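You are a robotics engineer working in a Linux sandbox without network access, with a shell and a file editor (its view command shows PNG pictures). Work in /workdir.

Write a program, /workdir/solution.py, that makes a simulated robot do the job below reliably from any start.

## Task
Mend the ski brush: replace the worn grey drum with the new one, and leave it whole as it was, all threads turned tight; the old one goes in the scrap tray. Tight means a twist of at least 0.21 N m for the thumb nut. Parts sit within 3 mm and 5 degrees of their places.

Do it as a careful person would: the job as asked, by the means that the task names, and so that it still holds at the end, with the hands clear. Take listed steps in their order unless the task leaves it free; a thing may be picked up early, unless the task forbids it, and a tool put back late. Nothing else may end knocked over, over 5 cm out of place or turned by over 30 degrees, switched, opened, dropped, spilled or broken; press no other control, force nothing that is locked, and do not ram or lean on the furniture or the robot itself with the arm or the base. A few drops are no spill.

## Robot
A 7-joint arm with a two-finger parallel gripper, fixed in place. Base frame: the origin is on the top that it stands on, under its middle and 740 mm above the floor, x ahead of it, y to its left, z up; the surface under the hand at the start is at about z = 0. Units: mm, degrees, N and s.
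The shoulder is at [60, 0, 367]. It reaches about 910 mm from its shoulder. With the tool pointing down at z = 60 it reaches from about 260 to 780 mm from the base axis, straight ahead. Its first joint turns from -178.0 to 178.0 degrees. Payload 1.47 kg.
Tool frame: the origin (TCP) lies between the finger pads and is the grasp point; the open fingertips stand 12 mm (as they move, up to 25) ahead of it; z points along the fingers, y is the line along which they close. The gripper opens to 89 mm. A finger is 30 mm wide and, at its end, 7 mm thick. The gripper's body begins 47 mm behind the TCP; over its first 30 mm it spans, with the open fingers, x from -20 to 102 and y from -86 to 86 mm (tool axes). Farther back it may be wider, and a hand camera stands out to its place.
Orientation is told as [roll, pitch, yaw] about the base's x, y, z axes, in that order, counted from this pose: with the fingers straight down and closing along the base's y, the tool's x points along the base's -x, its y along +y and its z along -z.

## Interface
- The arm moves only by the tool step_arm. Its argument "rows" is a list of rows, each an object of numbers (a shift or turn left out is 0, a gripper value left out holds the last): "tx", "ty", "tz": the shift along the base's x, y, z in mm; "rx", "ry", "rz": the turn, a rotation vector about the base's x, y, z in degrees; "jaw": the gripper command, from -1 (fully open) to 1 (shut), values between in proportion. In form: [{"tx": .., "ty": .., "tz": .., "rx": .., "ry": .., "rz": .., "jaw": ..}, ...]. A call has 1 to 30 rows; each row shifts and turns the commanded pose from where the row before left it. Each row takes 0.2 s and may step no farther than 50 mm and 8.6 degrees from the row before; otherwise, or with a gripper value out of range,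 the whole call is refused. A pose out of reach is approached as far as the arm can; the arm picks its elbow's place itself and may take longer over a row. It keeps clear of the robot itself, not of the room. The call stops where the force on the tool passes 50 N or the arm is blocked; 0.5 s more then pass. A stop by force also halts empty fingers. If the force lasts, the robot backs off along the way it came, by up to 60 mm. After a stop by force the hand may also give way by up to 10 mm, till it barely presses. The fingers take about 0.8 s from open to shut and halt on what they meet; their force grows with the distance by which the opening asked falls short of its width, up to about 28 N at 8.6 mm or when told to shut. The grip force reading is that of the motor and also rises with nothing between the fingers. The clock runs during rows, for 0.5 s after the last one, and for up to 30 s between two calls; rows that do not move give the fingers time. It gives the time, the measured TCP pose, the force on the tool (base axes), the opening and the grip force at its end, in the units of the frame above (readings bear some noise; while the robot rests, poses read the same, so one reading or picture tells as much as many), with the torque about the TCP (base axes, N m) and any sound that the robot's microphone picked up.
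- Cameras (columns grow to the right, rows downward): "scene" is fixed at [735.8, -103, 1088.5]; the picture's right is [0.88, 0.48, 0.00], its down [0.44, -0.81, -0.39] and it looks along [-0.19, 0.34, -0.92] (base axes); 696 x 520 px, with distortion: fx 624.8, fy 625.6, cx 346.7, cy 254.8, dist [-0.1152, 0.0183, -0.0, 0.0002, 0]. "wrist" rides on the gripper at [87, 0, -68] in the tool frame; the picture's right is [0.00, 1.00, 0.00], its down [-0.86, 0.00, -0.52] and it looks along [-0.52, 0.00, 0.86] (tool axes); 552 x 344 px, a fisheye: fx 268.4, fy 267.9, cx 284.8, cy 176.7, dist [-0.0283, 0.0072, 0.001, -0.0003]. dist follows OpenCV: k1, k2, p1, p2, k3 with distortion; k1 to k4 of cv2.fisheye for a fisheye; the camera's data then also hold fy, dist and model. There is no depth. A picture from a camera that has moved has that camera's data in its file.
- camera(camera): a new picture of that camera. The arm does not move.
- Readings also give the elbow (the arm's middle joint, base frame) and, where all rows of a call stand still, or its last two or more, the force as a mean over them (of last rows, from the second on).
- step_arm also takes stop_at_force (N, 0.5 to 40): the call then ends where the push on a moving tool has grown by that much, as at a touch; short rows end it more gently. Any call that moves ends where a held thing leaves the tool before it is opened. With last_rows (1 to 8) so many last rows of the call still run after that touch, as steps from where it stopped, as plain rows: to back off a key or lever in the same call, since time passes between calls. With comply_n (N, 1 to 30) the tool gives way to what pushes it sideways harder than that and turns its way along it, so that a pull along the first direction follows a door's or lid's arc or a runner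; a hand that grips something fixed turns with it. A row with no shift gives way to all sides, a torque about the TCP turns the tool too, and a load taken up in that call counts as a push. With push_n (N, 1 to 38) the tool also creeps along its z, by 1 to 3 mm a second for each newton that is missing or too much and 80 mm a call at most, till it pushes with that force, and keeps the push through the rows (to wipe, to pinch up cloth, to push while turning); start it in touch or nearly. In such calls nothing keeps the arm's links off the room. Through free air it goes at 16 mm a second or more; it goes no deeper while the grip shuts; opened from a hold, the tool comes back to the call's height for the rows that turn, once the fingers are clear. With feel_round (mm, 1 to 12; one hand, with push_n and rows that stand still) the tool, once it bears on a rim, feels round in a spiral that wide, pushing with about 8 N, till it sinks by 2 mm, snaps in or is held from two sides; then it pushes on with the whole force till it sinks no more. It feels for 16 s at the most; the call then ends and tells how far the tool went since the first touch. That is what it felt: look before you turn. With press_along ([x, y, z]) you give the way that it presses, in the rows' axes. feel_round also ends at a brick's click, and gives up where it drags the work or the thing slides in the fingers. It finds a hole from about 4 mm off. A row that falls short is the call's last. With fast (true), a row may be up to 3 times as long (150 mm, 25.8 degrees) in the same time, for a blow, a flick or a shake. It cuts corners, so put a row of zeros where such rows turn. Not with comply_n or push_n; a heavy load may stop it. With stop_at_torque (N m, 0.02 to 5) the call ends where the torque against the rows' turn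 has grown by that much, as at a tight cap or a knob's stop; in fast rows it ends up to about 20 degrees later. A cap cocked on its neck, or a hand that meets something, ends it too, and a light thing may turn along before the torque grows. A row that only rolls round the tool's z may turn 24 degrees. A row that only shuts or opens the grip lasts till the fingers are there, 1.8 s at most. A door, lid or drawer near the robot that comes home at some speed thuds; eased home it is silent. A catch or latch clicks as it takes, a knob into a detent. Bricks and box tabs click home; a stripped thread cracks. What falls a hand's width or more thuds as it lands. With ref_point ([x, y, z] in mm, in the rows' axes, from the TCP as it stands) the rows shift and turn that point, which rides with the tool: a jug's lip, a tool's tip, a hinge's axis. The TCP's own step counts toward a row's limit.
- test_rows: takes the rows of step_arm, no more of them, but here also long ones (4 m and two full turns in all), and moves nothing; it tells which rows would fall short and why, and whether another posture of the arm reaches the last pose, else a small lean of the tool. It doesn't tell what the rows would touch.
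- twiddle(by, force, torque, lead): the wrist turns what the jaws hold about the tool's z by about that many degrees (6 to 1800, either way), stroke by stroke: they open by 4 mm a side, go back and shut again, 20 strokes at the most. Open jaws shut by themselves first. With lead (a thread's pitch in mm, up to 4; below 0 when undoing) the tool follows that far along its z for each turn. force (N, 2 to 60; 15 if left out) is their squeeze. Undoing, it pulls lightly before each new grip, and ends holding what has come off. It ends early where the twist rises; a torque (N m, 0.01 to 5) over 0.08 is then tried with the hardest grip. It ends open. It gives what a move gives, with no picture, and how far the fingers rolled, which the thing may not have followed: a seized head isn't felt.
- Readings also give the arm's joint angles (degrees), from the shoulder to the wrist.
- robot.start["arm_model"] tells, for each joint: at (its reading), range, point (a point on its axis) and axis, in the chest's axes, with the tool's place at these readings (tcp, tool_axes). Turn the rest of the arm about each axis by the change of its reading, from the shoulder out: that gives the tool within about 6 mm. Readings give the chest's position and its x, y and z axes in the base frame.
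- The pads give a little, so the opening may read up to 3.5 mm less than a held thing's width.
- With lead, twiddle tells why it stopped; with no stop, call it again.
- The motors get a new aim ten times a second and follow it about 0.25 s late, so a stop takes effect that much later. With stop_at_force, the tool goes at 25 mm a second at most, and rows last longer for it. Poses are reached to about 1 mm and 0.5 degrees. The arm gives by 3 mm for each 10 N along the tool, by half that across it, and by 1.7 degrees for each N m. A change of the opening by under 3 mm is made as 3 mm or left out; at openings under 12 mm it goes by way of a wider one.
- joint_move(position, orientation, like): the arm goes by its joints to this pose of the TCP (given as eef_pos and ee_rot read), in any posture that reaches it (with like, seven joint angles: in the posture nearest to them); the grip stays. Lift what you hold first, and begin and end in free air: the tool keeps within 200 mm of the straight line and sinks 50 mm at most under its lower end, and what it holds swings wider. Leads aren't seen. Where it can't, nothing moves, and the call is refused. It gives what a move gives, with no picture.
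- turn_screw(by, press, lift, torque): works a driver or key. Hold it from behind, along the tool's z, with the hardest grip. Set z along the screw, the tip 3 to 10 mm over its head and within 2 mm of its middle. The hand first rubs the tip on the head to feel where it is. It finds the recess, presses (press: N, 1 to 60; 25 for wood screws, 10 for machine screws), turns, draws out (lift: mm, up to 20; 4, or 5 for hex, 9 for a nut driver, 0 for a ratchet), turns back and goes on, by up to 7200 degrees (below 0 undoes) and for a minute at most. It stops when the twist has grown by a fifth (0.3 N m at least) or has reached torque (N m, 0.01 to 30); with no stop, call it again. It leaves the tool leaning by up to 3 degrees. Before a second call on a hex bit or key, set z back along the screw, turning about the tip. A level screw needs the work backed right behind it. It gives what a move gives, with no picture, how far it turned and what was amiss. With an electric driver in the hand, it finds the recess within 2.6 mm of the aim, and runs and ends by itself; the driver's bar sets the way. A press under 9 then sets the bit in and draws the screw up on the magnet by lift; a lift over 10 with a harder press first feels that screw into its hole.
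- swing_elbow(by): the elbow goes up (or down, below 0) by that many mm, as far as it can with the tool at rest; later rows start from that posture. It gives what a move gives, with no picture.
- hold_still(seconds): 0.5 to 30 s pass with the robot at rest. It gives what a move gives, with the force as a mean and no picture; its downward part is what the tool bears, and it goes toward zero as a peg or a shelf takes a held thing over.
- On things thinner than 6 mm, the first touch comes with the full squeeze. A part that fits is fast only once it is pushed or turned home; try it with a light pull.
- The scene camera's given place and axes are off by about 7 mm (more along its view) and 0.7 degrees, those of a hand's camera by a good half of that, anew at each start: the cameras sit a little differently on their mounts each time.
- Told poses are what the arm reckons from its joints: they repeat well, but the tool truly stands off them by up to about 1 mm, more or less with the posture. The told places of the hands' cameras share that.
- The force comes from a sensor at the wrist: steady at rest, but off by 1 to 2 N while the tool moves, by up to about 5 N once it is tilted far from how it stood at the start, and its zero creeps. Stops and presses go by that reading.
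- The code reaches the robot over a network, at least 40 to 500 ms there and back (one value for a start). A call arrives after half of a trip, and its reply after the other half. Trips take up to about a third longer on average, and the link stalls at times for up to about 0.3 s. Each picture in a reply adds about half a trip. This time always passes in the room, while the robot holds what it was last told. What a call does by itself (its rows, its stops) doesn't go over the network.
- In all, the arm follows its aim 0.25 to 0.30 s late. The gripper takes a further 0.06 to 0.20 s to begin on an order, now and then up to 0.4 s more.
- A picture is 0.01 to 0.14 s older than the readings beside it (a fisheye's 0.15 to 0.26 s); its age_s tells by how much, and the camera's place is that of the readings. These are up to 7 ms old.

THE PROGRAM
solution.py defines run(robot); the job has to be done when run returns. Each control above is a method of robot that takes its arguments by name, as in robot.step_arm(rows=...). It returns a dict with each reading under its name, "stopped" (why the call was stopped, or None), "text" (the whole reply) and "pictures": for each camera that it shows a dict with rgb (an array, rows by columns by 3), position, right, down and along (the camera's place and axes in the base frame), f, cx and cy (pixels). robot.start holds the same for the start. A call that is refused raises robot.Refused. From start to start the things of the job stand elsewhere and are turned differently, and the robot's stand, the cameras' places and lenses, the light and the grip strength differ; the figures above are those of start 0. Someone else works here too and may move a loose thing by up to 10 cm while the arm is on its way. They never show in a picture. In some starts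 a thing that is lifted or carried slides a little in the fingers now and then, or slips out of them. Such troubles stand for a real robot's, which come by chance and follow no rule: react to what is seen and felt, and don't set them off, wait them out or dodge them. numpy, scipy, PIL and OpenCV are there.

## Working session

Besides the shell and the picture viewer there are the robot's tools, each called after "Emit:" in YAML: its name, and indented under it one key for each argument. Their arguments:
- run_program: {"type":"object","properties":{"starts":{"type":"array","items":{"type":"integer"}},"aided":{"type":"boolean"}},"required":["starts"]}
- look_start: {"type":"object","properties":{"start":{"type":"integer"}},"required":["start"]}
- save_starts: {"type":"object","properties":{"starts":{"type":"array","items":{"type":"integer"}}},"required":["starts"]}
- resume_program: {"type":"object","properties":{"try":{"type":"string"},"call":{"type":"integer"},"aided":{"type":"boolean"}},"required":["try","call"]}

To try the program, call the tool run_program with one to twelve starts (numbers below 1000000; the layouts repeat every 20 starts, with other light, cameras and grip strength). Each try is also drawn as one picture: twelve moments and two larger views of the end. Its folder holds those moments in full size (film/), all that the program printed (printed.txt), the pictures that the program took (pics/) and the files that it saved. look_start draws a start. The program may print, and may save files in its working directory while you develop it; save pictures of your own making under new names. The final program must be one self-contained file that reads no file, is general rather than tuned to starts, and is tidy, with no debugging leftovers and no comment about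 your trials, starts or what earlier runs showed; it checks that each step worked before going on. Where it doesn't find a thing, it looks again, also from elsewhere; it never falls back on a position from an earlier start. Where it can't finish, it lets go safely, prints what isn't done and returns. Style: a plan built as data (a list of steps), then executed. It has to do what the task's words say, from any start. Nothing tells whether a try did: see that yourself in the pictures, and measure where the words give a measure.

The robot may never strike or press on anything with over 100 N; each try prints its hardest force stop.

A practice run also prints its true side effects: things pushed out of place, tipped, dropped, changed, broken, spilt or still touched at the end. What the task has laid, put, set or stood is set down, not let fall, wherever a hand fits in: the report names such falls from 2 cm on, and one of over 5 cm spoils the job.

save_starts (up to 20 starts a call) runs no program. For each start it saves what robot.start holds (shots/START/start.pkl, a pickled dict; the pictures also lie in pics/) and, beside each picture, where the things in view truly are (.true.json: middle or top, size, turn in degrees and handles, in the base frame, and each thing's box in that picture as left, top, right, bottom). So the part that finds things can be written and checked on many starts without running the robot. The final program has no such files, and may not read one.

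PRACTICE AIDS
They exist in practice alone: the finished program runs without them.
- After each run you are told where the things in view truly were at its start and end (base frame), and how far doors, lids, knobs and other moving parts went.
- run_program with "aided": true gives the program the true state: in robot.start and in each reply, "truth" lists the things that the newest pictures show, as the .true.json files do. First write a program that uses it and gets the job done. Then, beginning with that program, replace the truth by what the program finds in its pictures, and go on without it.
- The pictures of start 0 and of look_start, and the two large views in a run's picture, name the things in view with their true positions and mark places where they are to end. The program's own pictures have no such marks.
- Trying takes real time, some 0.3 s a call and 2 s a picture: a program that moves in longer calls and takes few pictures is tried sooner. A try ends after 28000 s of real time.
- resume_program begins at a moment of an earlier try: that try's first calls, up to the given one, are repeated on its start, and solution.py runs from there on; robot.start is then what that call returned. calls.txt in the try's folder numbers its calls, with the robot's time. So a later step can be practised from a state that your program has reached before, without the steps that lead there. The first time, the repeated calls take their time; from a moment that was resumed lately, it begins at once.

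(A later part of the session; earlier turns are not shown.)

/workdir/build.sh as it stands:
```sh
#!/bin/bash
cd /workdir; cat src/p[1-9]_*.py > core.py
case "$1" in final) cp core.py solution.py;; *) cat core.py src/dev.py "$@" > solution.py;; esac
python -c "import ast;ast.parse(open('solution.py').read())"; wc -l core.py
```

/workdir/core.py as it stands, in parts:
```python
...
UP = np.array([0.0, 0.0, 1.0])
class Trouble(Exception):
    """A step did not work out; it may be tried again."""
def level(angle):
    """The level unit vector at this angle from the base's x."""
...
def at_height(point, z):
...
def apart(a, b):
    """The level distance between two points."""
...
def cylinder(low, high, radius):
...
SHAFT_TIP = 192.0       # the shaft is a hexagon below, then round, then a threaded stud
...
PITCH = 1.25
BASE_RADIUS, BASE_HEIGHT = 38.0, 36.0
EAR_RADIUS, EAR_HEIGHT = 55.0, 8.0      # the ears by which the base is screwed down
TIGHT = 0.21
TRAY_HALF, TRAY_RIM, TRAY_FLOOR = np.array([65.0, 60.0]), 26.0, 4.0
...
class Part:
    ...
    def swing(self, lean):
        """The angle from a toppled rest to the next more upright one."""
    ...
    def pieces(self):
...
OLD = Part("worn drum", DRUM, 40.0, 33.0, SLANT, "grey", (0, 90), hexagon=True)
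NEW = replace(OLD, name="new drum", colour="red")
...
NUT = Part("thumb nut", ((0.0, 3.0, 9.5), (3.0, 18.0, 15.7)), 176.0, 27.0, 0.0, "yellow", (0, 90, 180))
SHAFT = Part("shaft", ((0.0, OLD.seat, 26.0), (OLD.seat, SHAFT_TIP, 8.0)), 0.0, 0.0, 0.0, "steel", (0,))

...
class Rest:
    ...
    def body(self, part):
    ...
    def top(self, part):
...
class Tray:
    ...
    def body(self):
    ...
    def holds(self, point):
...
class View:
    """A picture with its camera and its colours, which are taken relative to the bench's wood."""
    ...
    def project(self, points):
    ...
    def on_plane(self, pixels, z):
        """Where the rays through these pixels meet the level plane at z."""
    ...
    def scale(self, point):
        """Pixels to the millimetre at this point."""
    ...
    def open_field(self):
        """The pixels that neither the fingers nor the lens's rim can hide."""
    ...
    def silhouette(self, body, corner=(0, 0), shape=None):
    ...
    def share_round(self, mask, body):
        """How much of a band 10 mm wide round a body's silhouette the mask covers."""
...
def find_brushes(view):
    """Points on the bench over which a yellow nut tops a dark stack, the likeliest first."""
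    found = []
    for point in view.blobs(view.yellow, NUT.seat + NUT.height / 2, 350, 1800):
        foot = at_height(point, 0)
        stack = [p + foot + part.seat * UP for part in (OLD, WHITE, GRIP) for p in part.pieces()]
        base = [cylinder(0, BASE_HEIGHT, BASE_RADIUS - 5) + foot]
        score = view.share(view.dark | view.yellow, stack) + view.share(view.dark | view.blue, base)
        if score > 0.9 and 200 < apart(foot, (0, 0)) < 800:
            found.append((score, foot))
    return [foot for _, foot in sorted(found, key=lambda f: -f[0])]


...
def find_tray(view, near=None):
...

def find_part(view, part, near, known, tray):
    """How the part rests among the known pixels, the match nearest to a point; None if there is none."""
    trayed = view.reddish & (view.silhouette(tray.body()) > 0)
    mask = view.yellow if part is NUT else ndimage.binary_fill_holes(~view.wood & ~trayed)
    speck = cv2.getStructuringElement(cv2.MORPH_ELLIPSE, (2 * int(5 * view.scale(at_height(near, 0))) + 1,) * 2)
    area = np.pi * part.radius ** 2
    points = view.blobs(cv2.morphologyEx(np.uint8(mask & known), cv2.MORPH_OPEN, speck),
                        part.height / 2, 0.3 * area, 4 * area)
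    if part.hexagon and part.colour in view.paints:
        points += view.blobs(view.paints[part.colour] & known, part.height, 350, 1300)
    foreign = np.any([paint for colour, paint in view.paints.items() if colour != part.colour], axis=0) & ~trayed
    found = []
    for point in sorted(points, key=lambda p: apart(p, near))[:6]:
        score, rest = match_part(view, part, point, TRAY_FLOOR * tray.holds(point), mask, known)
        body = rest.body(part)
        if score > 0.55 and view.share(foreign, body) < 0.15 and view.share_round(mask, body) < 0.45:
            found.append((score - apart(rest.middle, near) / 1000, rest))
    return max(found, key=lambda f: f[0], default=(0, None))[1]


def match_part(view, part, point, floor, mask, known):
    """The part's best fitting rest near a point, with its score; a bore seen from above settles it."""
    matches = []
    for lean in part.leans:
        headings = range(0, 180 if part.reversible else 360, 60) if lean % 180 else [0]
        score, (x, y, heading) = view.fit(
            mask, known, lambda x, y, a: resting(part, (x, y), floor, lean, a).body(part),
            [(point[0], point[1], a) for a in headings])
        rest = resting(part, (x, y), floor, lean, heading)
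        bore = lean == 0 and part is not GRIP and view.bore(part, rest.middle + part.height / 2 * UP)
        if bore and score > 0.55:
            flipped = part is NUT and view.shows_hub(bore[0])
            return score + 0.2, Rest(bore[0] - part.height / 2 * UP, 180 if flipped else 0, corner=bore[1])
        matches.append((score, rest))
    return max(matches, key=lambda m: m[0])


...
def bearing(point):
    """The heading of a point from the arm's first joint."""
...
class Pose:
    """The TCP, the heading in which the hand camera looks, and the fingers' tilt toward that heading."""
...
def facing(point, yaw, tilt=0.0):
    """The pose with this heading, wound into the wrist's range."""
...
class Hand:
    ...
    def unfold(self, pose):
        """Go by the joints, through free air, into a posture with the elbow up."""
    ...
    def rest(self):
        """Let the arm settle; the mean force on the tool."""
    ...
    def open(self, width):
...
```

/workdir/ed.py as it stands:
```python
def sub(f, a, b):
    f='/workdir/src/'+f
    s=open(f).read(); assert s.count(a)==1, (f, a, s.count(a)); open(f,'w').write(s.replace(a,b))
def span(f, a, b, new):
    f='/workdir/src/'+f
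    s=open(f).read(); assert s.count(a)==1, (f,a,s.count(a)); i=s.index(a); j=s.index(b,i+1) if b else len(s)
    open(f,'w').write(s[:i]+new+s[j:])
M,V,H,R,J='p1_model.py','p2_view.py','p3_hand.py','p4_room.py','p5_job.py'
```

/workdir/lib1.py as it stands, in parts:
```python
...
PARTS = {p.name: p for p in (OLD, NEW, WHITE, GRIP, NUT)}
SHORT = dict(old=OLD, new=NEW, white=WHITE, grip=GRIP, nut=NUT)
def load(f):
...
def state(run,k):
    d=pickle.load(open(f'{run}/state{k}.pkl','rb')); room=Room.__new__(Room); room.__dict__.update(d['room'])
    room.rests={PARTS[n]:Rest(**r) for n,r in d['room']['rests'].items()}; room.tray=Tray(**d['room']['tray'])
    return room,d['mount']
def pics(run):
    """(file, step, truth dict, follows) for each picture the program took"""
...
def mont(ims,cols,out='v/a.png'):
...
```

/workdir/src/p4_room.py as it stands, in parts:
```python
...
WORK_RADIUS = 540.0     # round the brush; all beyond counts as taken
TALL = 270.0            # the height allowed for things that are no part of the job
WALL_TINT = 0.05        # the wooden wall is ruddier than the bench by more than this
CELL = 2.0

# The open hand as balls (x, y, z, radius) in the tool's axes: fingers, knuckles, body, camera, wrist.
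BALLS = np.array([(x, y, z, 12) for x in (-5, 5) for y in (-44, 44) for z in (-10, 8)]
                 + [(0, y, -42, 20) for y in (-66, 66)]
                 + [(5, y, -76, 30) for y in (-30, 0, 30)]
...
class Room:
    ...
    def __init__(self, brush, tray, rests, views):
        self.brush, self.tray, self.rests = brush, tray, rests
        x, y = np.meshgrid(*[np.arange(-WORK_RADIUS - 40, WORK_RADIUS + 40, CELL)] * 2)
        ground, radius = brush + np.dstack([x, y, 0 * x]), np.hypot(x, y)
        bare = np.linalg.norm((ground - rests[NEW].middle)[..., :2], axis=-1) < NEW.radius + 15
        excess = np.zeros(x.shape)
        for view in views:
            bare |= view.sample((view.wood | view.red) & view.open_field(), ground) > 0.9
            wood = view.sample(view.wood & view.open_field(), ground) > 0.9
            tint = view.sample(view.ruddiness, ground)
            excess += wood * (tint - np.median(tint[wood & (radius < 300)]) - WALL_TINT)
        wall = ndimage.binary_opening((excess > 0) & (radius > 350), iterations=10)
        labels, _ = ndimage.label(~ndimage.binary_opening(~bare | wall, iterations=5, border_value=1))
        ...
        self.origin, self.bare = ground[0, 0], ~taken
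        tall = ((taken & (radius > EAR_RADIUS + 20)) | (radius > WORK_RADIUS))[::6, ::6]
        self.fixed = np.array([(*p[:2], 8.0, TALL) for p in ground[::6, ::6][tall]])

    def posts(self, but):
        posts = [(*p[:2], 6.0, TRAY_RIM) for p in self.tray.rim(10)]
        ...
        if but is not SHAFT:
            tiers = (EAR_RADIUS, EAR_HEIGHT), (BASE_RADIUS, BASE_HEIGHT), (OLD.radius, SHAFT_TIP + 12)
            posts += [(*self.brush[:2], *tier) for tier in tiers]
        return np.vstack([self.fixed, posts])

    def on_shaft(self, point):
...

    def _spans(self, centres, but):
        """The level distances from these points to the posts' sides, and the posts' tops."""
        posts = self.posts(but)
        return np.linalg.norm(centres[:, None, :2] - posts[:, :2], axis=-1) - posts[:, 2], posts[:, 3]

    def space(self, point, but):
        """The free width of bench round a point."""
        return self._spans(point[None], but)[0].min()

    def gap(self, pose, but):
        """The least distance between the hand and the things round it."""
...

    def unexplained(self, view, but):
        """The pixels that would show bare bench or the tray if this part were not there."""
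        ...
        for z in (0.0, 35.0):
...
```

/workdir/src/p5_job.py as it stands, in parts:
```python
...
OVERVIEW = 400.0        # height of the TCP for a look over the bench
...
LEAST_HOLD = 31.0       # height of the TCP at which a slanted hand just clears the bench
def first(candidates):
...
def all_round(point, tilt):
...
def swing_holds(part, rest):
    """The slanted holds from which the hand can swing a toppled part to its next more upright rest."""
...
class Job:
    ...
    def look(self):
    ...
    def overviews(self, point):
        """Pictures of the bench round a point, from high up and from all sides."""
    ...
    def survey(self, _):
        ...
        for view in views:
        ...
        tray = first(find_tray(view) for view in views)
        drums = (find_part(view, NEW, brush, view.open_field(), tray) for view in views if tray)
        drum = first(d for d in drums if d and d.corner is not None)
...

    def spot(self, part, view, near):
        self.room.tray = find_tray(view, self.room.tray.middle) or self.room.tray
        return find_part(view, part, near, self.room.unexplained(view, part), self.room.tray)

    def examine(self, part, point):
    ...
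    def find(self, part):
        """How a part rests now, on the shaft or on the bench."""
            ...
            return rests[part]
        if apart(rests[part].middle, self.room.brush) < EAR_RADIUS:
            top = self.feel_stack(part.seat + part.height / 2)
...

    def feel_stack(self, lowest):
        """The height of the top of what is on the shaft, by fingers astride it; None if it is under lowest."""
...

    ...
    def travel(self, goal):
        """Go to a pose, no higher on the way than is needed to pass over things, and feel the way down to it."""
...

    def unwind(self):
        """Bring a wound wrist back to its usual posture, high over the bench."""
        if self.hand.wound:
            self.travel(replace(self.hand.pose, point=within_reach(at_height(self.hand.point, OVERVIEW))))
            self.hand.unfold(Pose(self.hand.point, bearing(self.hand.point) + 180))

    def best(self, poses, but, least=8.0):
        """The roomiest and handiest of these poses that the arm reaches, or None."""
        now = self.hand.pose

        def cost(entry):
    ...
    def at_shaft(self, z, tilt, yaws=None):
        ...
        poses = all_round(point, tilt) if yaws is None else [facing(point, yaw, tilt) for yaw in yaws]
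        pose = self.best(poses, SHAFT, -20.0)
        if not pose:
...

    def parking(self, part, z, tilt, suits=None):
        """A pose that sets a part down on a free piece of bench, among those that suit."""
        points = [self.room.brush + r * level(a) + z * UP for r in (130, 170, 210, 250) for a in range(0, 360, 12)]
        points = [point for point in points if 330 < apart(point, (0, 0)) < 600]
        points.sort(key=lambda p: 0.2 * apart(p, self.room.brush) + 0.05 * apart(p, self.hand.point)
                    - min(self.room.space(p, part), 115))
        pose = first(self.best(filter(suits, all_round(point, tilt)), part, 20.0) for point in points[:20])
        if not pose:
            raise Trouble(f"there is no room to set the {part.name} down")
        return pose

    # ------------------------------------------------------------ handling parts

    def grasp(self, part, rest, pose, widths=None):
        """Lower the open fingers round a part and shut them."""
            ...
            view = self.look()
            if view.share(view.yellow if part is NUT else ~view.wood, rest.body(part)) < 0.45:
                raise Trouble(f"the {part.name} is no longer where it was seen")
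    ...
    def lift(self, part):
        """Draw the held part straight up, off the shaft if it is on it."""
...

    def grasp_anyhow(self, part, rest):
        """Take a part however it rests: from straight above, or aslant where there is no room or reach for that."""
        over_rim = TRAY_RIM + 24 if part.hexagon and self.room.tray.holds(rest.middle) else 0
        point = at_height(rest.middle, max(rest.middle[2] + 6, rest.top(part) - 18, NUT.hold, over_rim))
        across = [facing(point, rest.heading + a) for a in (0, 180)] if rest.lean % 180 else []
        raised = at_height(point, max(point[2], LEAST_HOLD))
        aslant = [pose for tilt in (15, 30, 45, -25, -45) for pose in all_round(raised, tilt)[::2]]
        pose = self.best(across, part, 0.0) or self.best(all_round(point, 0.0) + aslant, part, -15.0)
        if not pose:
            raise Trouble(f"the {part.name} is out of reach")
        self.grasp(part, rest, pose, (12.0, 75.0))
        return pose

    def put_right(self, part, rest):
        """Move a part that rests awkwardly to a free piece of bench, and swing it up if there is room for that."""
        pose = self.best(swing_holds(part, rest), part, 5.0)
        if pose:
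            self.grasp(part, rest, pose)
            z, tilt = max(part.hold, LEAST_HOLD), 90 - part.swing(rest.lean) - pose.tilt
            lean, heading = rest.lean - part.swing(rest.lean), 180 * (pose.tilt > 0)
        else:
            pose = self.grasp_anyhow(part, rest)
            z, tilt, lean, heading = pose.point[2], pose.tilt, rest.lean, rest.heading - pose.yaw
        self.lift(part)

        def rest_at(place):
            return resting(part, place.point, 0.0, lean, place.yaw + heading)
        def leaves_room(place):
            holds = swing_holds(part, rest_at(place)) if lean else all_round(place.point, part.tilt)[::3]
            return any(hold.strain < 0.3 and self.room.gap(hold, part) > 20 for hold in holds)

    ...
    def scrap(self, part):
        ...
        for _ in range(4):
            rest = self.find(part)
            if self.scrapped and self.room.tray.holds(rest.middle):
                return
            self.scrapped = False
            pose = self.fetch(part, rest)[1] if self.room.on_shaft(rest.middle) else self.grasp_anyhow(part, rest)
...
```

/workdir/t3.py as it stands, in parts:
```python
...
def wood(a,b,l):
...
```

```bash
cd /workdir && cat > t16.py <<'EOF'
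"""re-run spot offline on all looks of the given runs, with the truth"""
from lib1 import *
from multiprocessing import Pool
from collections import Counter
import os
os.environ['OMP_NUM_THREADS']='1'; cv2.setNumThreads(1)
def lean_of(part,t): return min(part.leans,key=lambda l:abs(l-(t if not part.reversible else min(t,180-t))))
def one(a):
    run,f,step,tr,pname=a; part=PARTS[pname]
    key=[k for k,p in SHORT.items() if p is part][0]
    room,mount=state(run,step)
    v=View(load(f),mount if 'wrist' in f else np.zeros(6))
    job=Job.__new__(Job); job.room=room
    truth=tr.get(key)
    near=truth[0] if truth else room.rests[part].middle
    r=job.spot(part,v,near)
    close=np.linalg.norm(v.position-near)<330
    if not truth: return (f,key,'far','false' if r and False else 'notruth',None)
    px=v.project(truth[0]).astype(int); vis=0<=px[0]<v.wood.shape[1] and 0<=px[1]<v.wood.shape[0] and v.open_field()[px[1],px[0]]
    if not vis or truth[0][2]>45: return (f,key,'far','hidden',None)
    if r is None: return (f,key,'close' if close else 'far','miss',(truth[0],truth[2],round(apart(truth[0],room.brush))))
    e=apart(r.middle,truth[0]); ok=r.lean==lean_of(part,truth[2])
    kind='hit' if e<(5 if close else 20) and (ok or not close) else 'rough' if e<25 else 'false'
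    return (f,key,'close' if close else 'far',kind,(truth[0],truth[2],round(apart(truth[0],room.brush)),round(e,1),r.lean))
if __name__=='__main__':
    jobs=[];seen=Counter()
    for run in sys.argv[2:]:
        for f,step,tr,part,nxt in pics(run):
            if step and 'spot' in nxt:
                key=[k for k,p in SHORT.items() if p is part][0]
                if key not in tr: continue
                tag=(run,key,tuple(np.round(tr[key][0]/4)))
                seen[tag]+=1
                if seen[tag]<=12: jobs.append((run,f,step,tr,part.name))
    res=Pool(os.cpu_count()).map(one,jobs,4)
    print(sorted(Counter((r[2],r[3]) for r in res).items()))
    pickle.dump(res,open(sys.argv[1],'wb'))
EOF
nproc; time python t16.py v/base.pkl runs/013_* runs/014_* runs/015_*
```

```text
2
[(('close', 'hit'), 519), (('close', 'miss'), 19), (('close', 'rough'), 20), (('far', 'false'), 2), (('far', 'hidden'), 65), (('far', 'hit'), 27), (('far', 'miss'), 15), (('far', 'rough'), 1)]
real	4m1.716s
user	7m49.281s
sys	0m6.600s
```

```bash
cd /workdir && python -c "
import pickle,numpy as np
np.set_printoptions(precision=0,suppress=True)
for r in pickle.load(open('v/base.pkl','rb')):
    if r[3] in('miss','rough','false'): print(r[0][5:].replace('/pics/',' ')[:-4],*r[1:])
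"
cat > e3.py <<'EOF'
from ed import *
span(R,"        tall = ((taken &","    def posts(self",'''        tall = (taken & (radius > EAR_RADIUS + 20)) | (radius > WORK_RADIUS)
        self.clearance = CELL * (ndimage.distance_transform_edt(~tall) - ndimage.distance_transform_edt(tall)) - 5

''')
sub(R,'''            tiers = (EAR_RADIUS, EAR_HEIGHT), (BASE_RADIUS, BASE_HEIGHT), (OLD.radius, SHAFT_TIP + 12)
            posts += [(*self.brush[:2], *tier) for tier in tiers]
        return np.vstack([self.fixed, posts])
''','''            posts += [(*self.brush[:2], radius, top) for _, top, radius in (*BASE.shape, (0, SHAFT_TIP + 12, 28))]
        return np.array(posts)
''')
span(R,"    def _spans(self","    def space(self",'''    def _spans(self, centres, but):
        """The level distances from these points to what is tall and to the posts' sides, and the tops of these."""
        posts, cells = self.posts(but), (centres - self.origin)[:, 1::-1].T / CELL
        clearance = ndimage.map_coordinates(self.clearance, cells, order=0, mode="nearest")
        spans = np.linalg.norm(centres[:, None, :2] - posts[:, :2], axis=-1) - posts[:, 2]
        return np.column_stack([clearance, spans]), np.r_[TALL, posts[:, 3]]

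''')
span(R,"    def unexplained(self",None,'''    def field(self, view):
        """The pixels that look at bench which was bare, or at the tray."""
        field, pixels = view.open_field(), np.indices(view.wood.shape)[::-1].transpose(1, 2, 0)
        for z in (0.0, 35.0):
            x, y, _ = np.float32((view.on_plane(pixels, z) - self.origin) / CELL).transpose(2, 0, 1)
            field &= cv2.remap(self.bare.astype(np.uint8), x, y, cv2.INTER_NEAREST) > 0
        return field

    def explained(self, view, but):
        """The pixels that show the brush, the other parts, or the deep shade round them."""
        bodies = [piece + self.brush for piece in SHAFT.pieces()]
        bodies += [piece for part, rest in self.rests.items() if part is not but for piece in rest.body(part)]
        covered = view.silhouette(bodies) > 0
        shade = ndimage.distance_transform_edt(~covered) < SHADE * view.scale(self.brush)
        shade |= view.silhouette([piece + self.brush for piece in BASE.pieces()]) > 0
        return covered | (shade & view.dark)


''')
sub(R,"CELL = 2.0\n","SHADE = 8.0             # how far the deep shade round a thing reaches\nCELL = 2.0\n")
sub(M,"BASE_RADIUS, BASE_HEIGHT = 38.0, 36.0\nEAR_RADIUS, EAR_HEIGHT = 55.0, 8.0      # the ears by which the base is screwed down\n","")
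sub(M,'''SHAFT = Part("shaft"''','''BASE = Part("base", ((0.0, 8.0, 55.0), (8.0, 36.0, 38.0)), 0.0, 0.0, 0.0, "blue", (0,))
SHAFT = Part("shaft"''')
sub(V,"cylinder(0, BASE_HEIGHT, BASE_RADIUS - 5)","cylinder(0, BASE.height, 0.6 * BASE.radius)")
sub(R,"EAR_RADIUS + 20","BASE.radius + 20")
sub(J,"EAR_RADIUS:","BASE.radius:")
sub(V,'''def find_part(view, part, near, known, tray):
    """How the part rests among the known pixels, the match nearest to a point; None if there is none."""
    trayed = view.reddish & (view.silhouette(tray.body()) > 0)
    mask = view.yellow if part is NUT else ndimage.binary_fill_holes(~view.wood & ~trayed)
''','''def find_part(view, part, near, tray, field, explained=np.False_):
    """How the part rests in a field of pixels, the match nearest to a point; None if there is none."""
    trayed, known = view.reddish & (view.silhouette(tray.body()) > 0), field & ~explained
    mask = (view.yellow if part is NUT else ndimage.binary_fill_holes(~view.wood & ~trayed)) & ~explained
''')
sub(V,'''    foreign = np.any([paint for colour, paint in view.paints.items() if colour != part.colour], axis=0) & ~trayed
''','''    foreign = np.any([paint for colour, paint in view.paints.items() if colour != part.colour], axis=0)
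    foreign &= ~trayed & ~explained
''')
sub(J,"find_part(view, NEW, brush, view.open_field(), tray)","find_part(view, NEW, brush, tray, view.open_field())")
sub(J,'''        self.room.tray = find_tray(view, self.room.tray.middle) or self.room.tray
        return find_part(view, part, near, self.room.unexplained(view, part), self.room.tray)
''','''        room = self.room
        room.tray = find_tray(view, room.tray.middle) or room.tray
        return find_part(view, part, near, room.tray, room.field(view), room.explained(view, part))
''')
EOF
python e3.py; ./build.sh src/x_drop.py
python - <<'EOF'
s=open('/workdir/lib1.py').read()
s=s.replace("    return room,d['mount']","""    if not hasattr(room,'clearance'):
        x, y = np.meshgrid(*[np.arange(-WORK_RADIUS - 40, WORK_RADIUS + 40, CELL)] * 2); radius=np.hypot(x,y)
        tall = (~room.bare & (radius > BASE.radius + 20)) | (radius > WORK_RADIUS)
        room.clearance = CELL * (ndimage.distance_transform_edt(~tall) - ndimage.distance_transform_edt(tall)) - 5
    return room,d['mount']""")
open('/workdir/lib1.py','w').write(s)
EOF
time python t16.py v/new.pkl runs/013_* runs/014_* runs/015_*
```

```text
013_start11 212_wrist old close rough (array([179., 307.,  32.]), 90.0, 204, 5.6, 90)
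013_start11 414_wrist nut close rough (array([551., 270.,   9.]), 0.0, 171, 6.4, 90)
013_start13 147_wrist nut far miss (array([437., 169.,   9.]), 0.0, 101)
013_start14 160_scene grip far miss (array([255., 519.,  20.]), 105.0, 374)
013_start14 399_scene grip far miss (array([120., 477.,  20.]), 105.0, 442)
013_start6 250_wrist old close rough (array([306., 300.,  28.]), 90.0, 79, 5.6, 90)
013_start6 452_wrist grip close rough (array([547., 235.,  20.]), 104.0, 171, 8.2, 180)
013_start6 478_wrist grip close rough (array([548., 236.,  20.]), 104.0, 172, 8.2, 180)
013_start6 643_wrist grip close rough (array([546., 236.,  20.]), 104.0, 170, 7.3, 180)
014_start20 150_wrist nut far miss (array([457., 176.,   9.]), 0.0, 98)
014_start20 319_scene new far rough (array([769., 205.,  21.]), 180.0, 346, 24.4, 0)
014_start20 464_wrist nut close miss (array([483., 108.,   9.]), 0.0, 171)
014_start26 224_wrist white close miss (array([461., 159.,  28.]), 90.0, 138)
014_start26 527_wrist nut close miss (array([320., 117.,   9.]), 0.0, 165)
014_start29 141_wrist nut close miss (array([409.,  48.,   9.]), 0.0, 141)
014_start29 439_wrist nut close miss (array([409.,  48.,   9.]), 0.0, 141)
014_start35 130_wrist nut close miss (array([360.,  98.,   9.]), 0.0, 141)
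014_start35 476_wrist nut close rough (array([386., 136.,   9.]), 0.0, 95, 6.6, 90)
014_start35 480_wrist nut close miss (array([386., 136.,   9.]), 0.0, 95)
014_start35 484_wrist nut close rough (array([386., 136.,   9.]), 0.0, 95, 5.0, 90)
014_start35 562_wrist old close miss (array([198., 259.,  31.]), 90.0, 235)
014_start36 150_wrist nut close rough (array([ 413., -168.,    9.]), 0.0, 50, 6.0, 90)
014_start36 159_wrist nut close rough (array([ 413., -168.,    9.]), 0.0, 50, 2.9, 180)
014_start36 183_wrist nut close rough (array([ 413., -168.,    9.]), 0.0, 50, 8.7, 90)
014_start36 187_wrist nut close rough (array([ 413., -168.,    9.]), 0.0, 50, 2.7, 180)
014_start36 191_wrist nut close miss (array([ 413., -168.,    9.]), 0.0, 50)
014_start36 215_wrist nut close rough (array([ 413., -168.,    9.]), 0.0, 50, 9.1, 90)
014_start36 219_wrist nut close rough (array([ 413., -168.,    9.]), 0.0, 50, 2.7, 180)
014_start37 248_wrist old close rough (array([ 201., -252.,   28.]), 90.0, 132, 10.3, 90)
014_start37 277_wrist old close miss (array([ 193., -141.,   32.]), 90.0, 240)
014_start37 408_wrist grip close rough (array([  43., -561.,   20.]), 104.0, 221, 12.7, 180)
014_start39 212_wrist old close miss (array([ 97., 230.,  28.]), 90.0, 212)
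014_start39 216_wrist old close rough (array([ 97., 230.,  28.]), 90.0, 212, 4.6, 0)
014_start39 220_wrist old close miss (array([ 97., 230.,  28.]), 90.0, 212)
014_start39 249_wrist old close miss (array([ 97., 230.,  28.]), 90.0, 212)
014_start39 253_wrist old close rough (array([ 97., 230.,  28.]), 90.0, 212, 3.1, 0)
014_start39 257_wrist old close miss (array([ 97., 230.,  28.]), 90.0, 212)
015_start21 142_wrist nut far miss (array([599., 290.,   9.]), 180.0, 120)
015_start24 223_scene white far miss (array([215., 578.,  21.]), 0.0, 349)
015_start24 380_scene white far false (array([215., 578.,  21.]), 0.0, 349, 25.0, 0)
015_start24 638_wrist nut close miss (array([404.,  96.,   9.]), 0.0, 176)
015_start25 147_scene nut far miss (array([394.,  -9.,  16.]), 90.0, 154)
015_start25 235_wrist white close miss (array([ 474., -240.,   21.]), 0.0, 93)
015_start27 176_wrist grip close miss (array([468., 165.,  20.]), 104.0, 59)
015_start27 181_wrist grip close miss (array([468., 165.,  20.]), 104.0, 59)
015_start27 182_scene grip far miss (array([468., 165.,  20.]), 104.0, 59)
015_start27 186_wrist grip far miss (array([468., 165.,  20.]), 104.0, 59)
015_start27 190_wrist grip far false (array([468., 165.,  20.]), 104.0, 59, 504.2, 106)
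015_start27 199_wrist grip far miss (array([468., 165.,  20.]), 104.0, 59)
015_start27 202_wrist grip far miss (array([468., 165.,  20.]), 104.0, 59)
015_start27 206_wrist grip far miss (array([468., 165.,  20.]), 104.0, 59)
015_start27 210_wrist grip far miss (array([468., 165.,  20.]), 104.0, 59)
015_start27 214_wrist grip far miss (array([468., 165.,  20.]), 104.0, 59)
015_start27 217_wrist grip far miss (array([468., 165.,  20.]), 104.0, 59)
015_start28 135_wrist nut close miss (array([ 449., -189.,    9.]), 0.0, 80)
015_start39 188_wrist grip close rough (array([494., 687.,  20.]), 104.0, 407, 8.4, 106)
015_start39 206_wrist grip close rough (array([494., 687.,  20.]), 104.0, 407, 12.7, 106)
1204 core.py
[(('close', 'hit'), 520), (('close', 'miss'), 18), (('close', 'rough'), 20), (('far', 'false'), 1), (('far', 'hidden'), 65), (('far', 'hit'), 33), (('far', 'miss'), 10), (('far', 'rough'), 1)]
real	4m24.330s
user	8m32.308s
sys	0m7.826s
```

```bash
cd /workdir && python -c "
import pickle,numpy as np
np.set_printoptions(precision=0,suppress=True)
for a,b in zip(pickle.load(open('v/base.pkl','rb')),pickle.load(open('v/new.pkl','rb'))):
    if a[3]!=b[3]: print(a[0][5:].replace('/pics/',' ')[:-4],*a[1:4],'->',*b[3:])
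"
cat > t11.py <<'EOF'
from lib1 import *
ims=[]
for spec in sys.argv[1:]:
    run,names=spec.split(':'); run='runs/'+run
    for f,step,tr,part,nxt in pics(run):
        if f.split('/')[-1].split('_')[0] in names.split(','):
            room,mount=state(run,step)
            v=View(load(f),mount if 'wrist' in f else np.zeros(6))
            t0=room.tray; tray=room.tray=find_tray(v,room.tray.middle) or room.tray
            field,ex=room.field(v),room.explained(v,part); known=field&~ex
            trayed = v.reddish & (v.silhouette(tray.body()) > 0)
            mask = ndimage.binary_fill_holes(v.yellow if part is NUT else ~v.wood & ~trayed)&~ex
            key=[k for k,p in SHORT.items() if p is part][0]
            r=find_part(v,part,tr[key][0],tray,field,ex)
            s,r2=match_part(v,part,tr[key][0],0,mask,known)
            m=np.full(v.rgb.shape,200,np.uint8); m[trayed]=(255,150,150); m[mask]=0; m[~known]=m[~known]//2+np.array([0,0,100],np.uint8)
            im=v.rgb.astype(np.uint8).copy()
            for body,col in ((r2.body(part),(255,0,0)),)+(((r.body(part),(0,255,0)),) if r else ()):
                cs,_=cv2.findContours((v.silhouette(body)>127).astype(np.uint8),cv2.RETR_EXTERNAL,cv2.CHAIN_APPROX_NONE)
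                cv2.drawContours(m,cs,-1,col,1)
            print(f,tr[key],r and (r.middle,r.lean),'|',round(s,2),r2.lean,round(v.share_round(mask,r2.body(part)),2))
            x,y=v.project(tr[key][0]).astype(int)
            for i in (im,m): ims.append(cv2.resize(np.pad(i,((60,60),(60,60),(0,0)))[y:y+120,x:x+120],None,fx=2,fy=2,interpolation=cv2.INTER_NEAREST))
mont(ims,6)
EOF
python t11.py 014_start20:464,150 014_start26:527,224 014_start29:141 014_start35:130,480 015_start24:638 015_start28:135 015_start25:235 015_start27:176,181
```

```text
014_start36 183_wrist nut close rough -> miss (array([ 413., -168.,    9.]), 0.0, 50)
014_start36 215_wrist nut close rough -> miss (array([ 413., -168.,    9.]), 0.0, 50)
015_start25 235_wrist white close miss -> hit (array([ 474., -240.,   21.]), 0.0, 93, 1.1, 0)
015_start27 176_wrist grip close miss -> rough (array([468., 165.,  20.]), 104.0, 59, 8.0, 106)
015_start27 181_wrist grip close miss -> rough (array([468., 165.,  20.]), 104.0, 59, 5.2, 106)
015_start27 186_wrist grip far miss -> hit (array([468., 165.,  20.]), 104.0, 59, 4.6, 180)
015_start27 190_wrist grip far false -> hit (array([468., 165.,  20.]), 104.0, 59, 12.6, 180)
015_start27 202_wrist grip far miss -> hit (array([468., 165.,  20.]), 104.0, 59, 2.6, 106)
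015_start27 210_wrist grip far miss -> hit (array([468., 165.,  20.]), 104.0, 59, 10.6, 106)
015_start27 214_wrist grip far miss -> hit (array([468., 165.,  20.]), 104.0, 59, 11.1, 106)
015_start27 217_wrist grip far miss -> hit (array([468., 165.,  20.]), 104.0, 59, 7.4, 106)
runs/014_start20/pics/150_wrist.png (array([457., 176.,   9.]), 133.0, 0.0) None | 0.33 90 0.0
runs/014_start20/pics/464_wrist.png (array([483., 108.,   9.]), 123.0, 0.0) None | 0.46 90 0.0
runs/014_start26/pics/224_wrist.png (array([461., 159.,  28.]), 118.0, 90.0) None | 0.11 90 0.01
runs/014_start26/pics/527_wrist.png (array([320., 117.,   9.]), 47.0, 0.0) None | 0.42 90 0.0
runs/014_start29/pics/141_wrist.png (array([409.,  48.,   9.]), -123.0, 0.0) None | 0.51 90 0.0
runs/014_start35/pics/130_wrist.png (array([360.,  98.,   9.]), 142.0, 0.0) None | 0.45 90 0.0
runs/014_start35/pics/480_wrist.png (array([386., 136.,   9.]), -139.0, 0.0) None | 0.63 90 0.0
runs/015_start24/pics/638_wrist.png (array([404.,  96.,   9.]), 174.0, 0.0) None | 0.44 90 0.0
runs/015_start28/pics/135_wrist.png (array([ 449., -189.,    9.]), 121.0, 0.0) None | 0.07 90 0.0
runs/015_start25/pics/235_wrist.png (array([ 474., -240.,   21.]), -40.0, 0.0) (array([ 475.13, -240.17,   21.  ]), 0) | 0.79 0 0.19
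runs/015_start27/pics/176_wrist.png (array([468., 165.,  20.]), 72.0, 104.0) (array([472.83, 171.43,  20.34]), 106) | 0.66 106 0.15
runs/015_start27/pics/181_wrist.png (array([468., 165.,  20.]), 72.0, 104.0) (array([470.16, 169.76,  20.34]), 106) | 0.76 106 0.0
```

View /workdir/v/a.png

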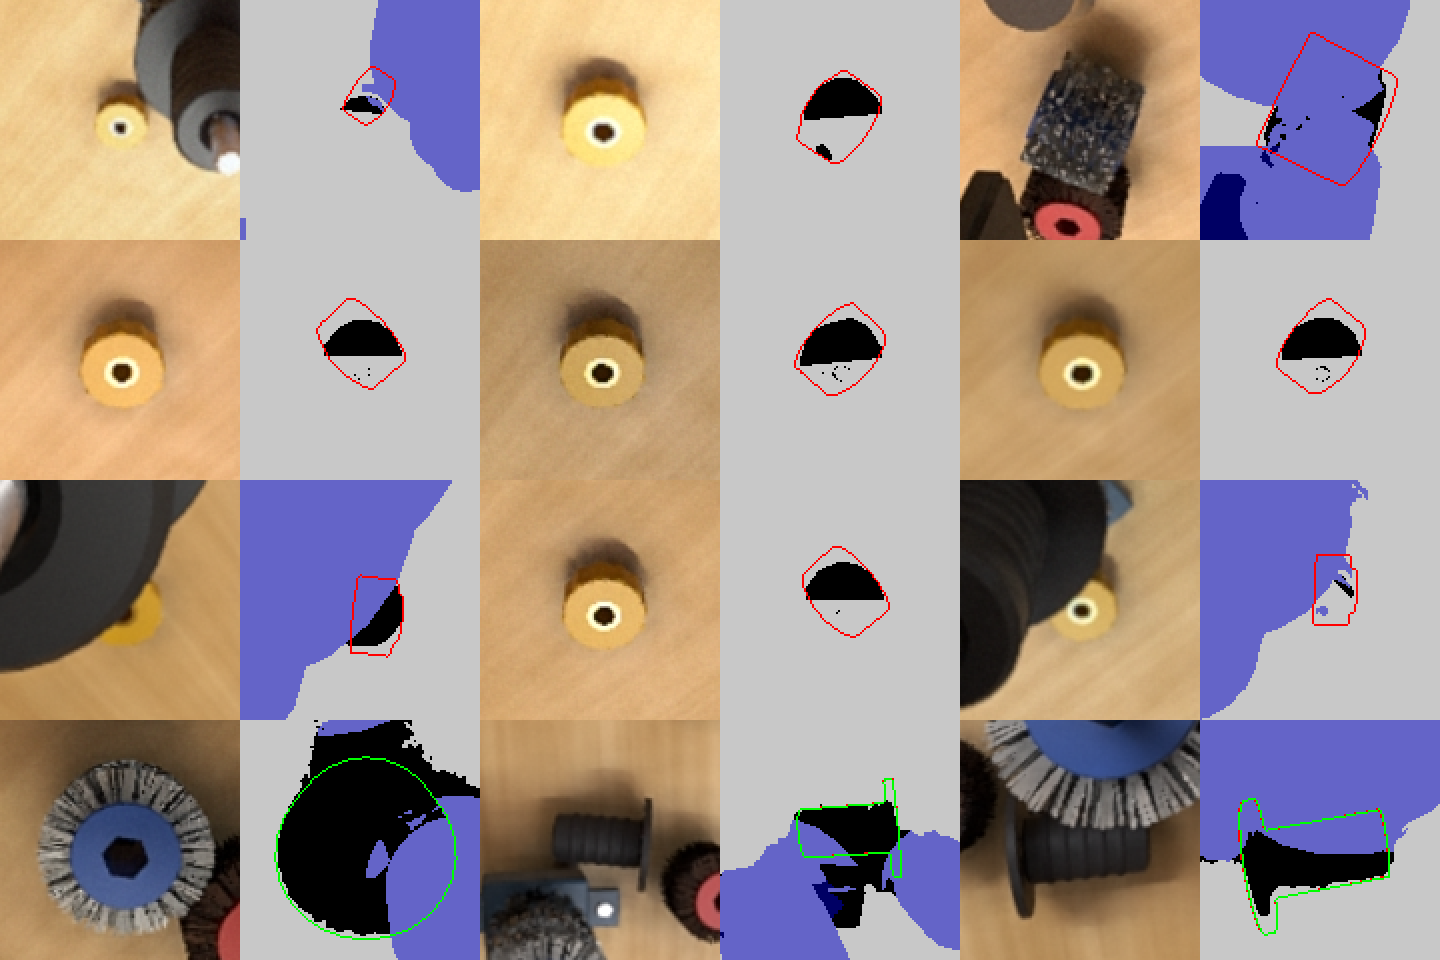

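```bash
cd /workdir && cat > e4.py <<'EOF'
from ed import *
sub(V,"        if bore and score > 0.55:\n","        if bore and score > (0.35 if part is NUT else 0.55):\n")
sub(R,'''# The open hand as balls (x, y, z, radius) in the tool's axes: fingers, knuckles, body, camera, wrist.
BALLS = np.array([(x, y, z, 12) for x in (-5, 5) for y in (-44, 44) for z in (-10, 8)]
''','''# The hand as balls (x, y, z, radius) in the tool's axes: fingers as they shut, knuckles, body, camera, wrist.
BALLS = np.array([(x, y, z, 12) for x in (-5, 5) for y in (-44, -22, 22, 44) for z in (-10, 8)]
''')
span(J,"    def unwind(self):","    def best(self",'''    def unwind(self):
        """Bring a wound wrist back to its usual posture, high over the bench."""
        for distance in (450, 550, 380):
            if self.hand.wound:
                point = distance * level(bearing(self.hand.point)) + OVERVIEW * UP
                self.travel(replace(self.hand.pose, point=point))
                with suppress(self.robot.Refused):
                    self.hand.unfold(Pose(point, bearing(point) + 180))

''')
span(J,"    def parking(self","    # ------------------------------------------------------------ handling",'''    def parking(self, part, z, tilt, suits=None):
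        """A pose that sets a part down on a free piece of bench; if it can be, one that suits."""
        points = [self.room.brush + r * level(a) + z * UP for r in range(130, 331, 40) for a in range(0, 360, 12)]
        points = [point for point in points if 330 < apart(point, (0, 0)) < 620 and self.room.space(point, part) > 45]
        points.sort(key=lambda p: 0.2 * apart(p, self.room.brush) + 0.05 * apart(p, self.hand.point)
                    - min(self.room.space(p, part), 115))
        pose = first(self.best(filter(test, all_round(point, tilt)), part, 15.0)
                     for test in (suits, None) for point in points[:25])
        if not pose:
            raise Trouble(f"there is no room to set the {part.name} down")
        return pose

''')
span(J,"    def grasp_anyhow(self","        self.lift(part)\n\n        def rest_at",'''    def grasp_anyhow(self, part, rest):
        """Take a part however it rests: from straight above if there is room and reach, else off centre or aslant."""
        over_rim = TRAY_RIM + 24 if part.hexagon and self.room.tray.holds(rest.middle) else 0
        point = at_height(rest.middle, max(rest.middle[2] + 6, rest.top(part) - 18, NUT.hold, over_rim))
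        across = [facing(point, rest.heading + a) for a in (0, 180)] if rest.lean % 180 else []
        others = [replace(pose, point=pose.point - back * level(pose.yaw))
                  for tilt, back in ((0, 9), (15, 5), (30, 5), (45, 7), (-25, -5), (-45, -7), (-60, -12))
                  for pose in all_round(at_height(point, max(point[2], LEAST_HOLD * bool(tilt))), tilt)]
        pose = (self.best(across, part, 0.0) or self.best(all_round(point, 0.0), part, 0.0)
                or self.best(others, part, -15.0))
        if not pose:
            raise Trouble(f"the {part.name} is out of reach")
        self.grasp(part, rest, pose, (12.0, np.hypot(2 * part.radius, part.height)))
        return pose

    def put_right(self, part, rest):
        """Move a part that rests awkwardly to a free piece of bench, and swing it up if there is room for that."""
        pose = self.best([hold for hold in swing_holds(part, rest) if hold.strain < 0.5], part, 5.0)
        if pose:
            self.grasp(part, rest, pose, (part.width - 5, 2 * part.radius + 3))
            z, tilt = max(part.hold, LEAST_HOLD), 90 - part.swing(rest.lean) - pose.tilt
            lean, heading = rest.lean - part.swing(rest.lean), 180 * (pose.tilt > 0)
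        else:
            pose = self.grasp_anyhow(part, rest)
            z, tilt, lean, heading = pose.point[2], pose.tilt, rest.lean, rest.heading - pose.yaw
''')
sub(J,"hold.strain < 0.3 and self.room.gap(hold, part) > 20","hold.strain < 0.4 and self.room.gap(hold, part) > 15")
sub(J,'''            rest = self.find(part)
            if self.scrapped and self.room.tray.holds(rest.middle):
                return
''','''            rest = self.find(part)
            if self.scrapped and self.sight_tray().holds(rest.middle):
                return
''')
sub(J,'''    def feel_stack(self, lowest):''','''    def sight_tray(self):
        """The tray as a fresh look shows it, from here or from high up."""
        tray = first(find_tray(view) for view in chain([self.look()], self.overviews(self.room.brush)))
        if not tray:
            raise Trouble("the tray is not in sight")
        self.room.tray = tray
        return tray

    def feel_stack(self, lowest):''')
sub(J,"rest.body(part)) < 0.45:","rest.body(part)) < 0.35:")
EOF
python e4.py; ./build.sh src/x_drop.py;  python t16.py v/new2.pkl runs/014_* ; python -c "
from lib1 import *
import glob,time
for run in sorted(glob.glob('runs/01[234]_start*')):
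    try: room,mount=state(run,1)
    except Exception as e: continue
    b=room.brush; t0=time.time()
    print(run[5:], [round(max(room.gap(p,SHAFT) for p in all_round(at_height(b,z),t))) for z,t in ((73,42),(115,42),(160,0),(203,0))], 'min nut',round(min(room.gap(p,SHAFT) for p in all_round(at_height(b,203),0))), 'space',round(room.space(b,SHAFT)), 'tray', round(max(room.gap(p,OLD) for p in all_round(at_height(room.tray.middle,37),42))), 'new', round(max(room.gap(p,NEW) for p in all_round(at_height(room.rests[NEW].middle,33),42))), round((time.time()-t0)/175,5))
"
```

```text
1218 core.py
[(('close', 'hit'), 203), (('close', 'miss'), 10), (('close', 'rough'), 10), (('far', 'hidden'), 18), (('far', 'hit'), 12), (('far', 'miss'), 1), (('far', 'rough'), 1)]
012_start17 [53, 74, 83, 88] min nut 36 space 88 tray 8 new 10 0.00089
012_start19 [56, 81, 114, 123] min nut 73 space 69 tray 9 new 17 0.00045
012_start2 [102, 106, 133, 136] min nut 89 space 161 tray 9 new 108 0.00079
012_start4 [61, 90, 80, 88] min nut 38 space 111 tray 8 new 38 0.00048
012_start5 [50, 80, 112, 116] min nut 68 space 98 tray 8 new 54 0.00053
012_start7 [41, 69, 97, 101] min nut 50 space 77 tray 9 new 32 0.00047
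013_start11 [101, 115, 143, 148] min nut 100 space 162 tray 8 new 101 0.00046
013_start12 [100, 117, 103, 105] min nut 58 space 161 tray 9 new 77 0.00053
013_start13 [65, 99, 104, 109] min nut 61 space 127 tray 9 new 82 0.00052
013_start14 [86, 103, 132, 135] min nut 87 space 154 tray 8 new 89 0.00047
013_start15 [39, 47, 9, 25] min nut -16 space 70 tray 7 new 67 0.00045
013_start3 [102, 124, 127, 128] min nut 82 space 146 tray 8 new 49 0.00051
013_start6 [54, 83, 70, 75] min nut 28 space 130 tray 8 new 88 0.00045
013_start9 [50, 80, 129, 137] min nut 89 space 93 tray 9 new 50 0.00046
014_start20 [102, 102, 87, 87] min nut 49 space 152 tray 9 new 103 0.0005
014_start21 [81, 106, 115, 117] min nut 71 space 142 tray 9 new 67 0.00051
014_start23 [102, 124, 127, 130] min nut 84 space 146 tray 8 new 49 0.0005
014_start26 [55, 84, 69, 74] min nut 26 space 128 tray 8 new 88 0.00045
014_start28 [59, 59, 23, 35] min nut -2 space 83 tray 8 new 92 0.00051
014_start29 [50, 80, 129, 137] min nut 89 space 94 tray 9 new 50 0.00047
014_start30 [67, 90, 110, 114] min nut 63 space 82 tray 9 new 10 0.00054
014_start35 [39, 46, 7, 25] min nut -16 space 70 tray 7 new 67 0.00048
014_start36 [58, 84, 115, 131] min nut 82 space 104 tray 8 new 47 0.0005
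014_start37 [55, 74, 82, 88] min nut 37 space 89 tray 8 new 10 0.00049
014_start38 [64, 83, 75, 80] min nut 32 space 121 tray 9 new 49 0.00049
014_start39 [56, 82, 114, 122] min nut 73 space 70 tray 9 new 18 0.00049
```

```bash
cd /workdir && sed -i 's/pose = self.best(poses, SHAFT, -20.0)/pose = self.best(poses, SHAFT, -35.0)/' src/p5_job.py && ./build.sh src/x_drop.py
```

```text
1218 core.py
```

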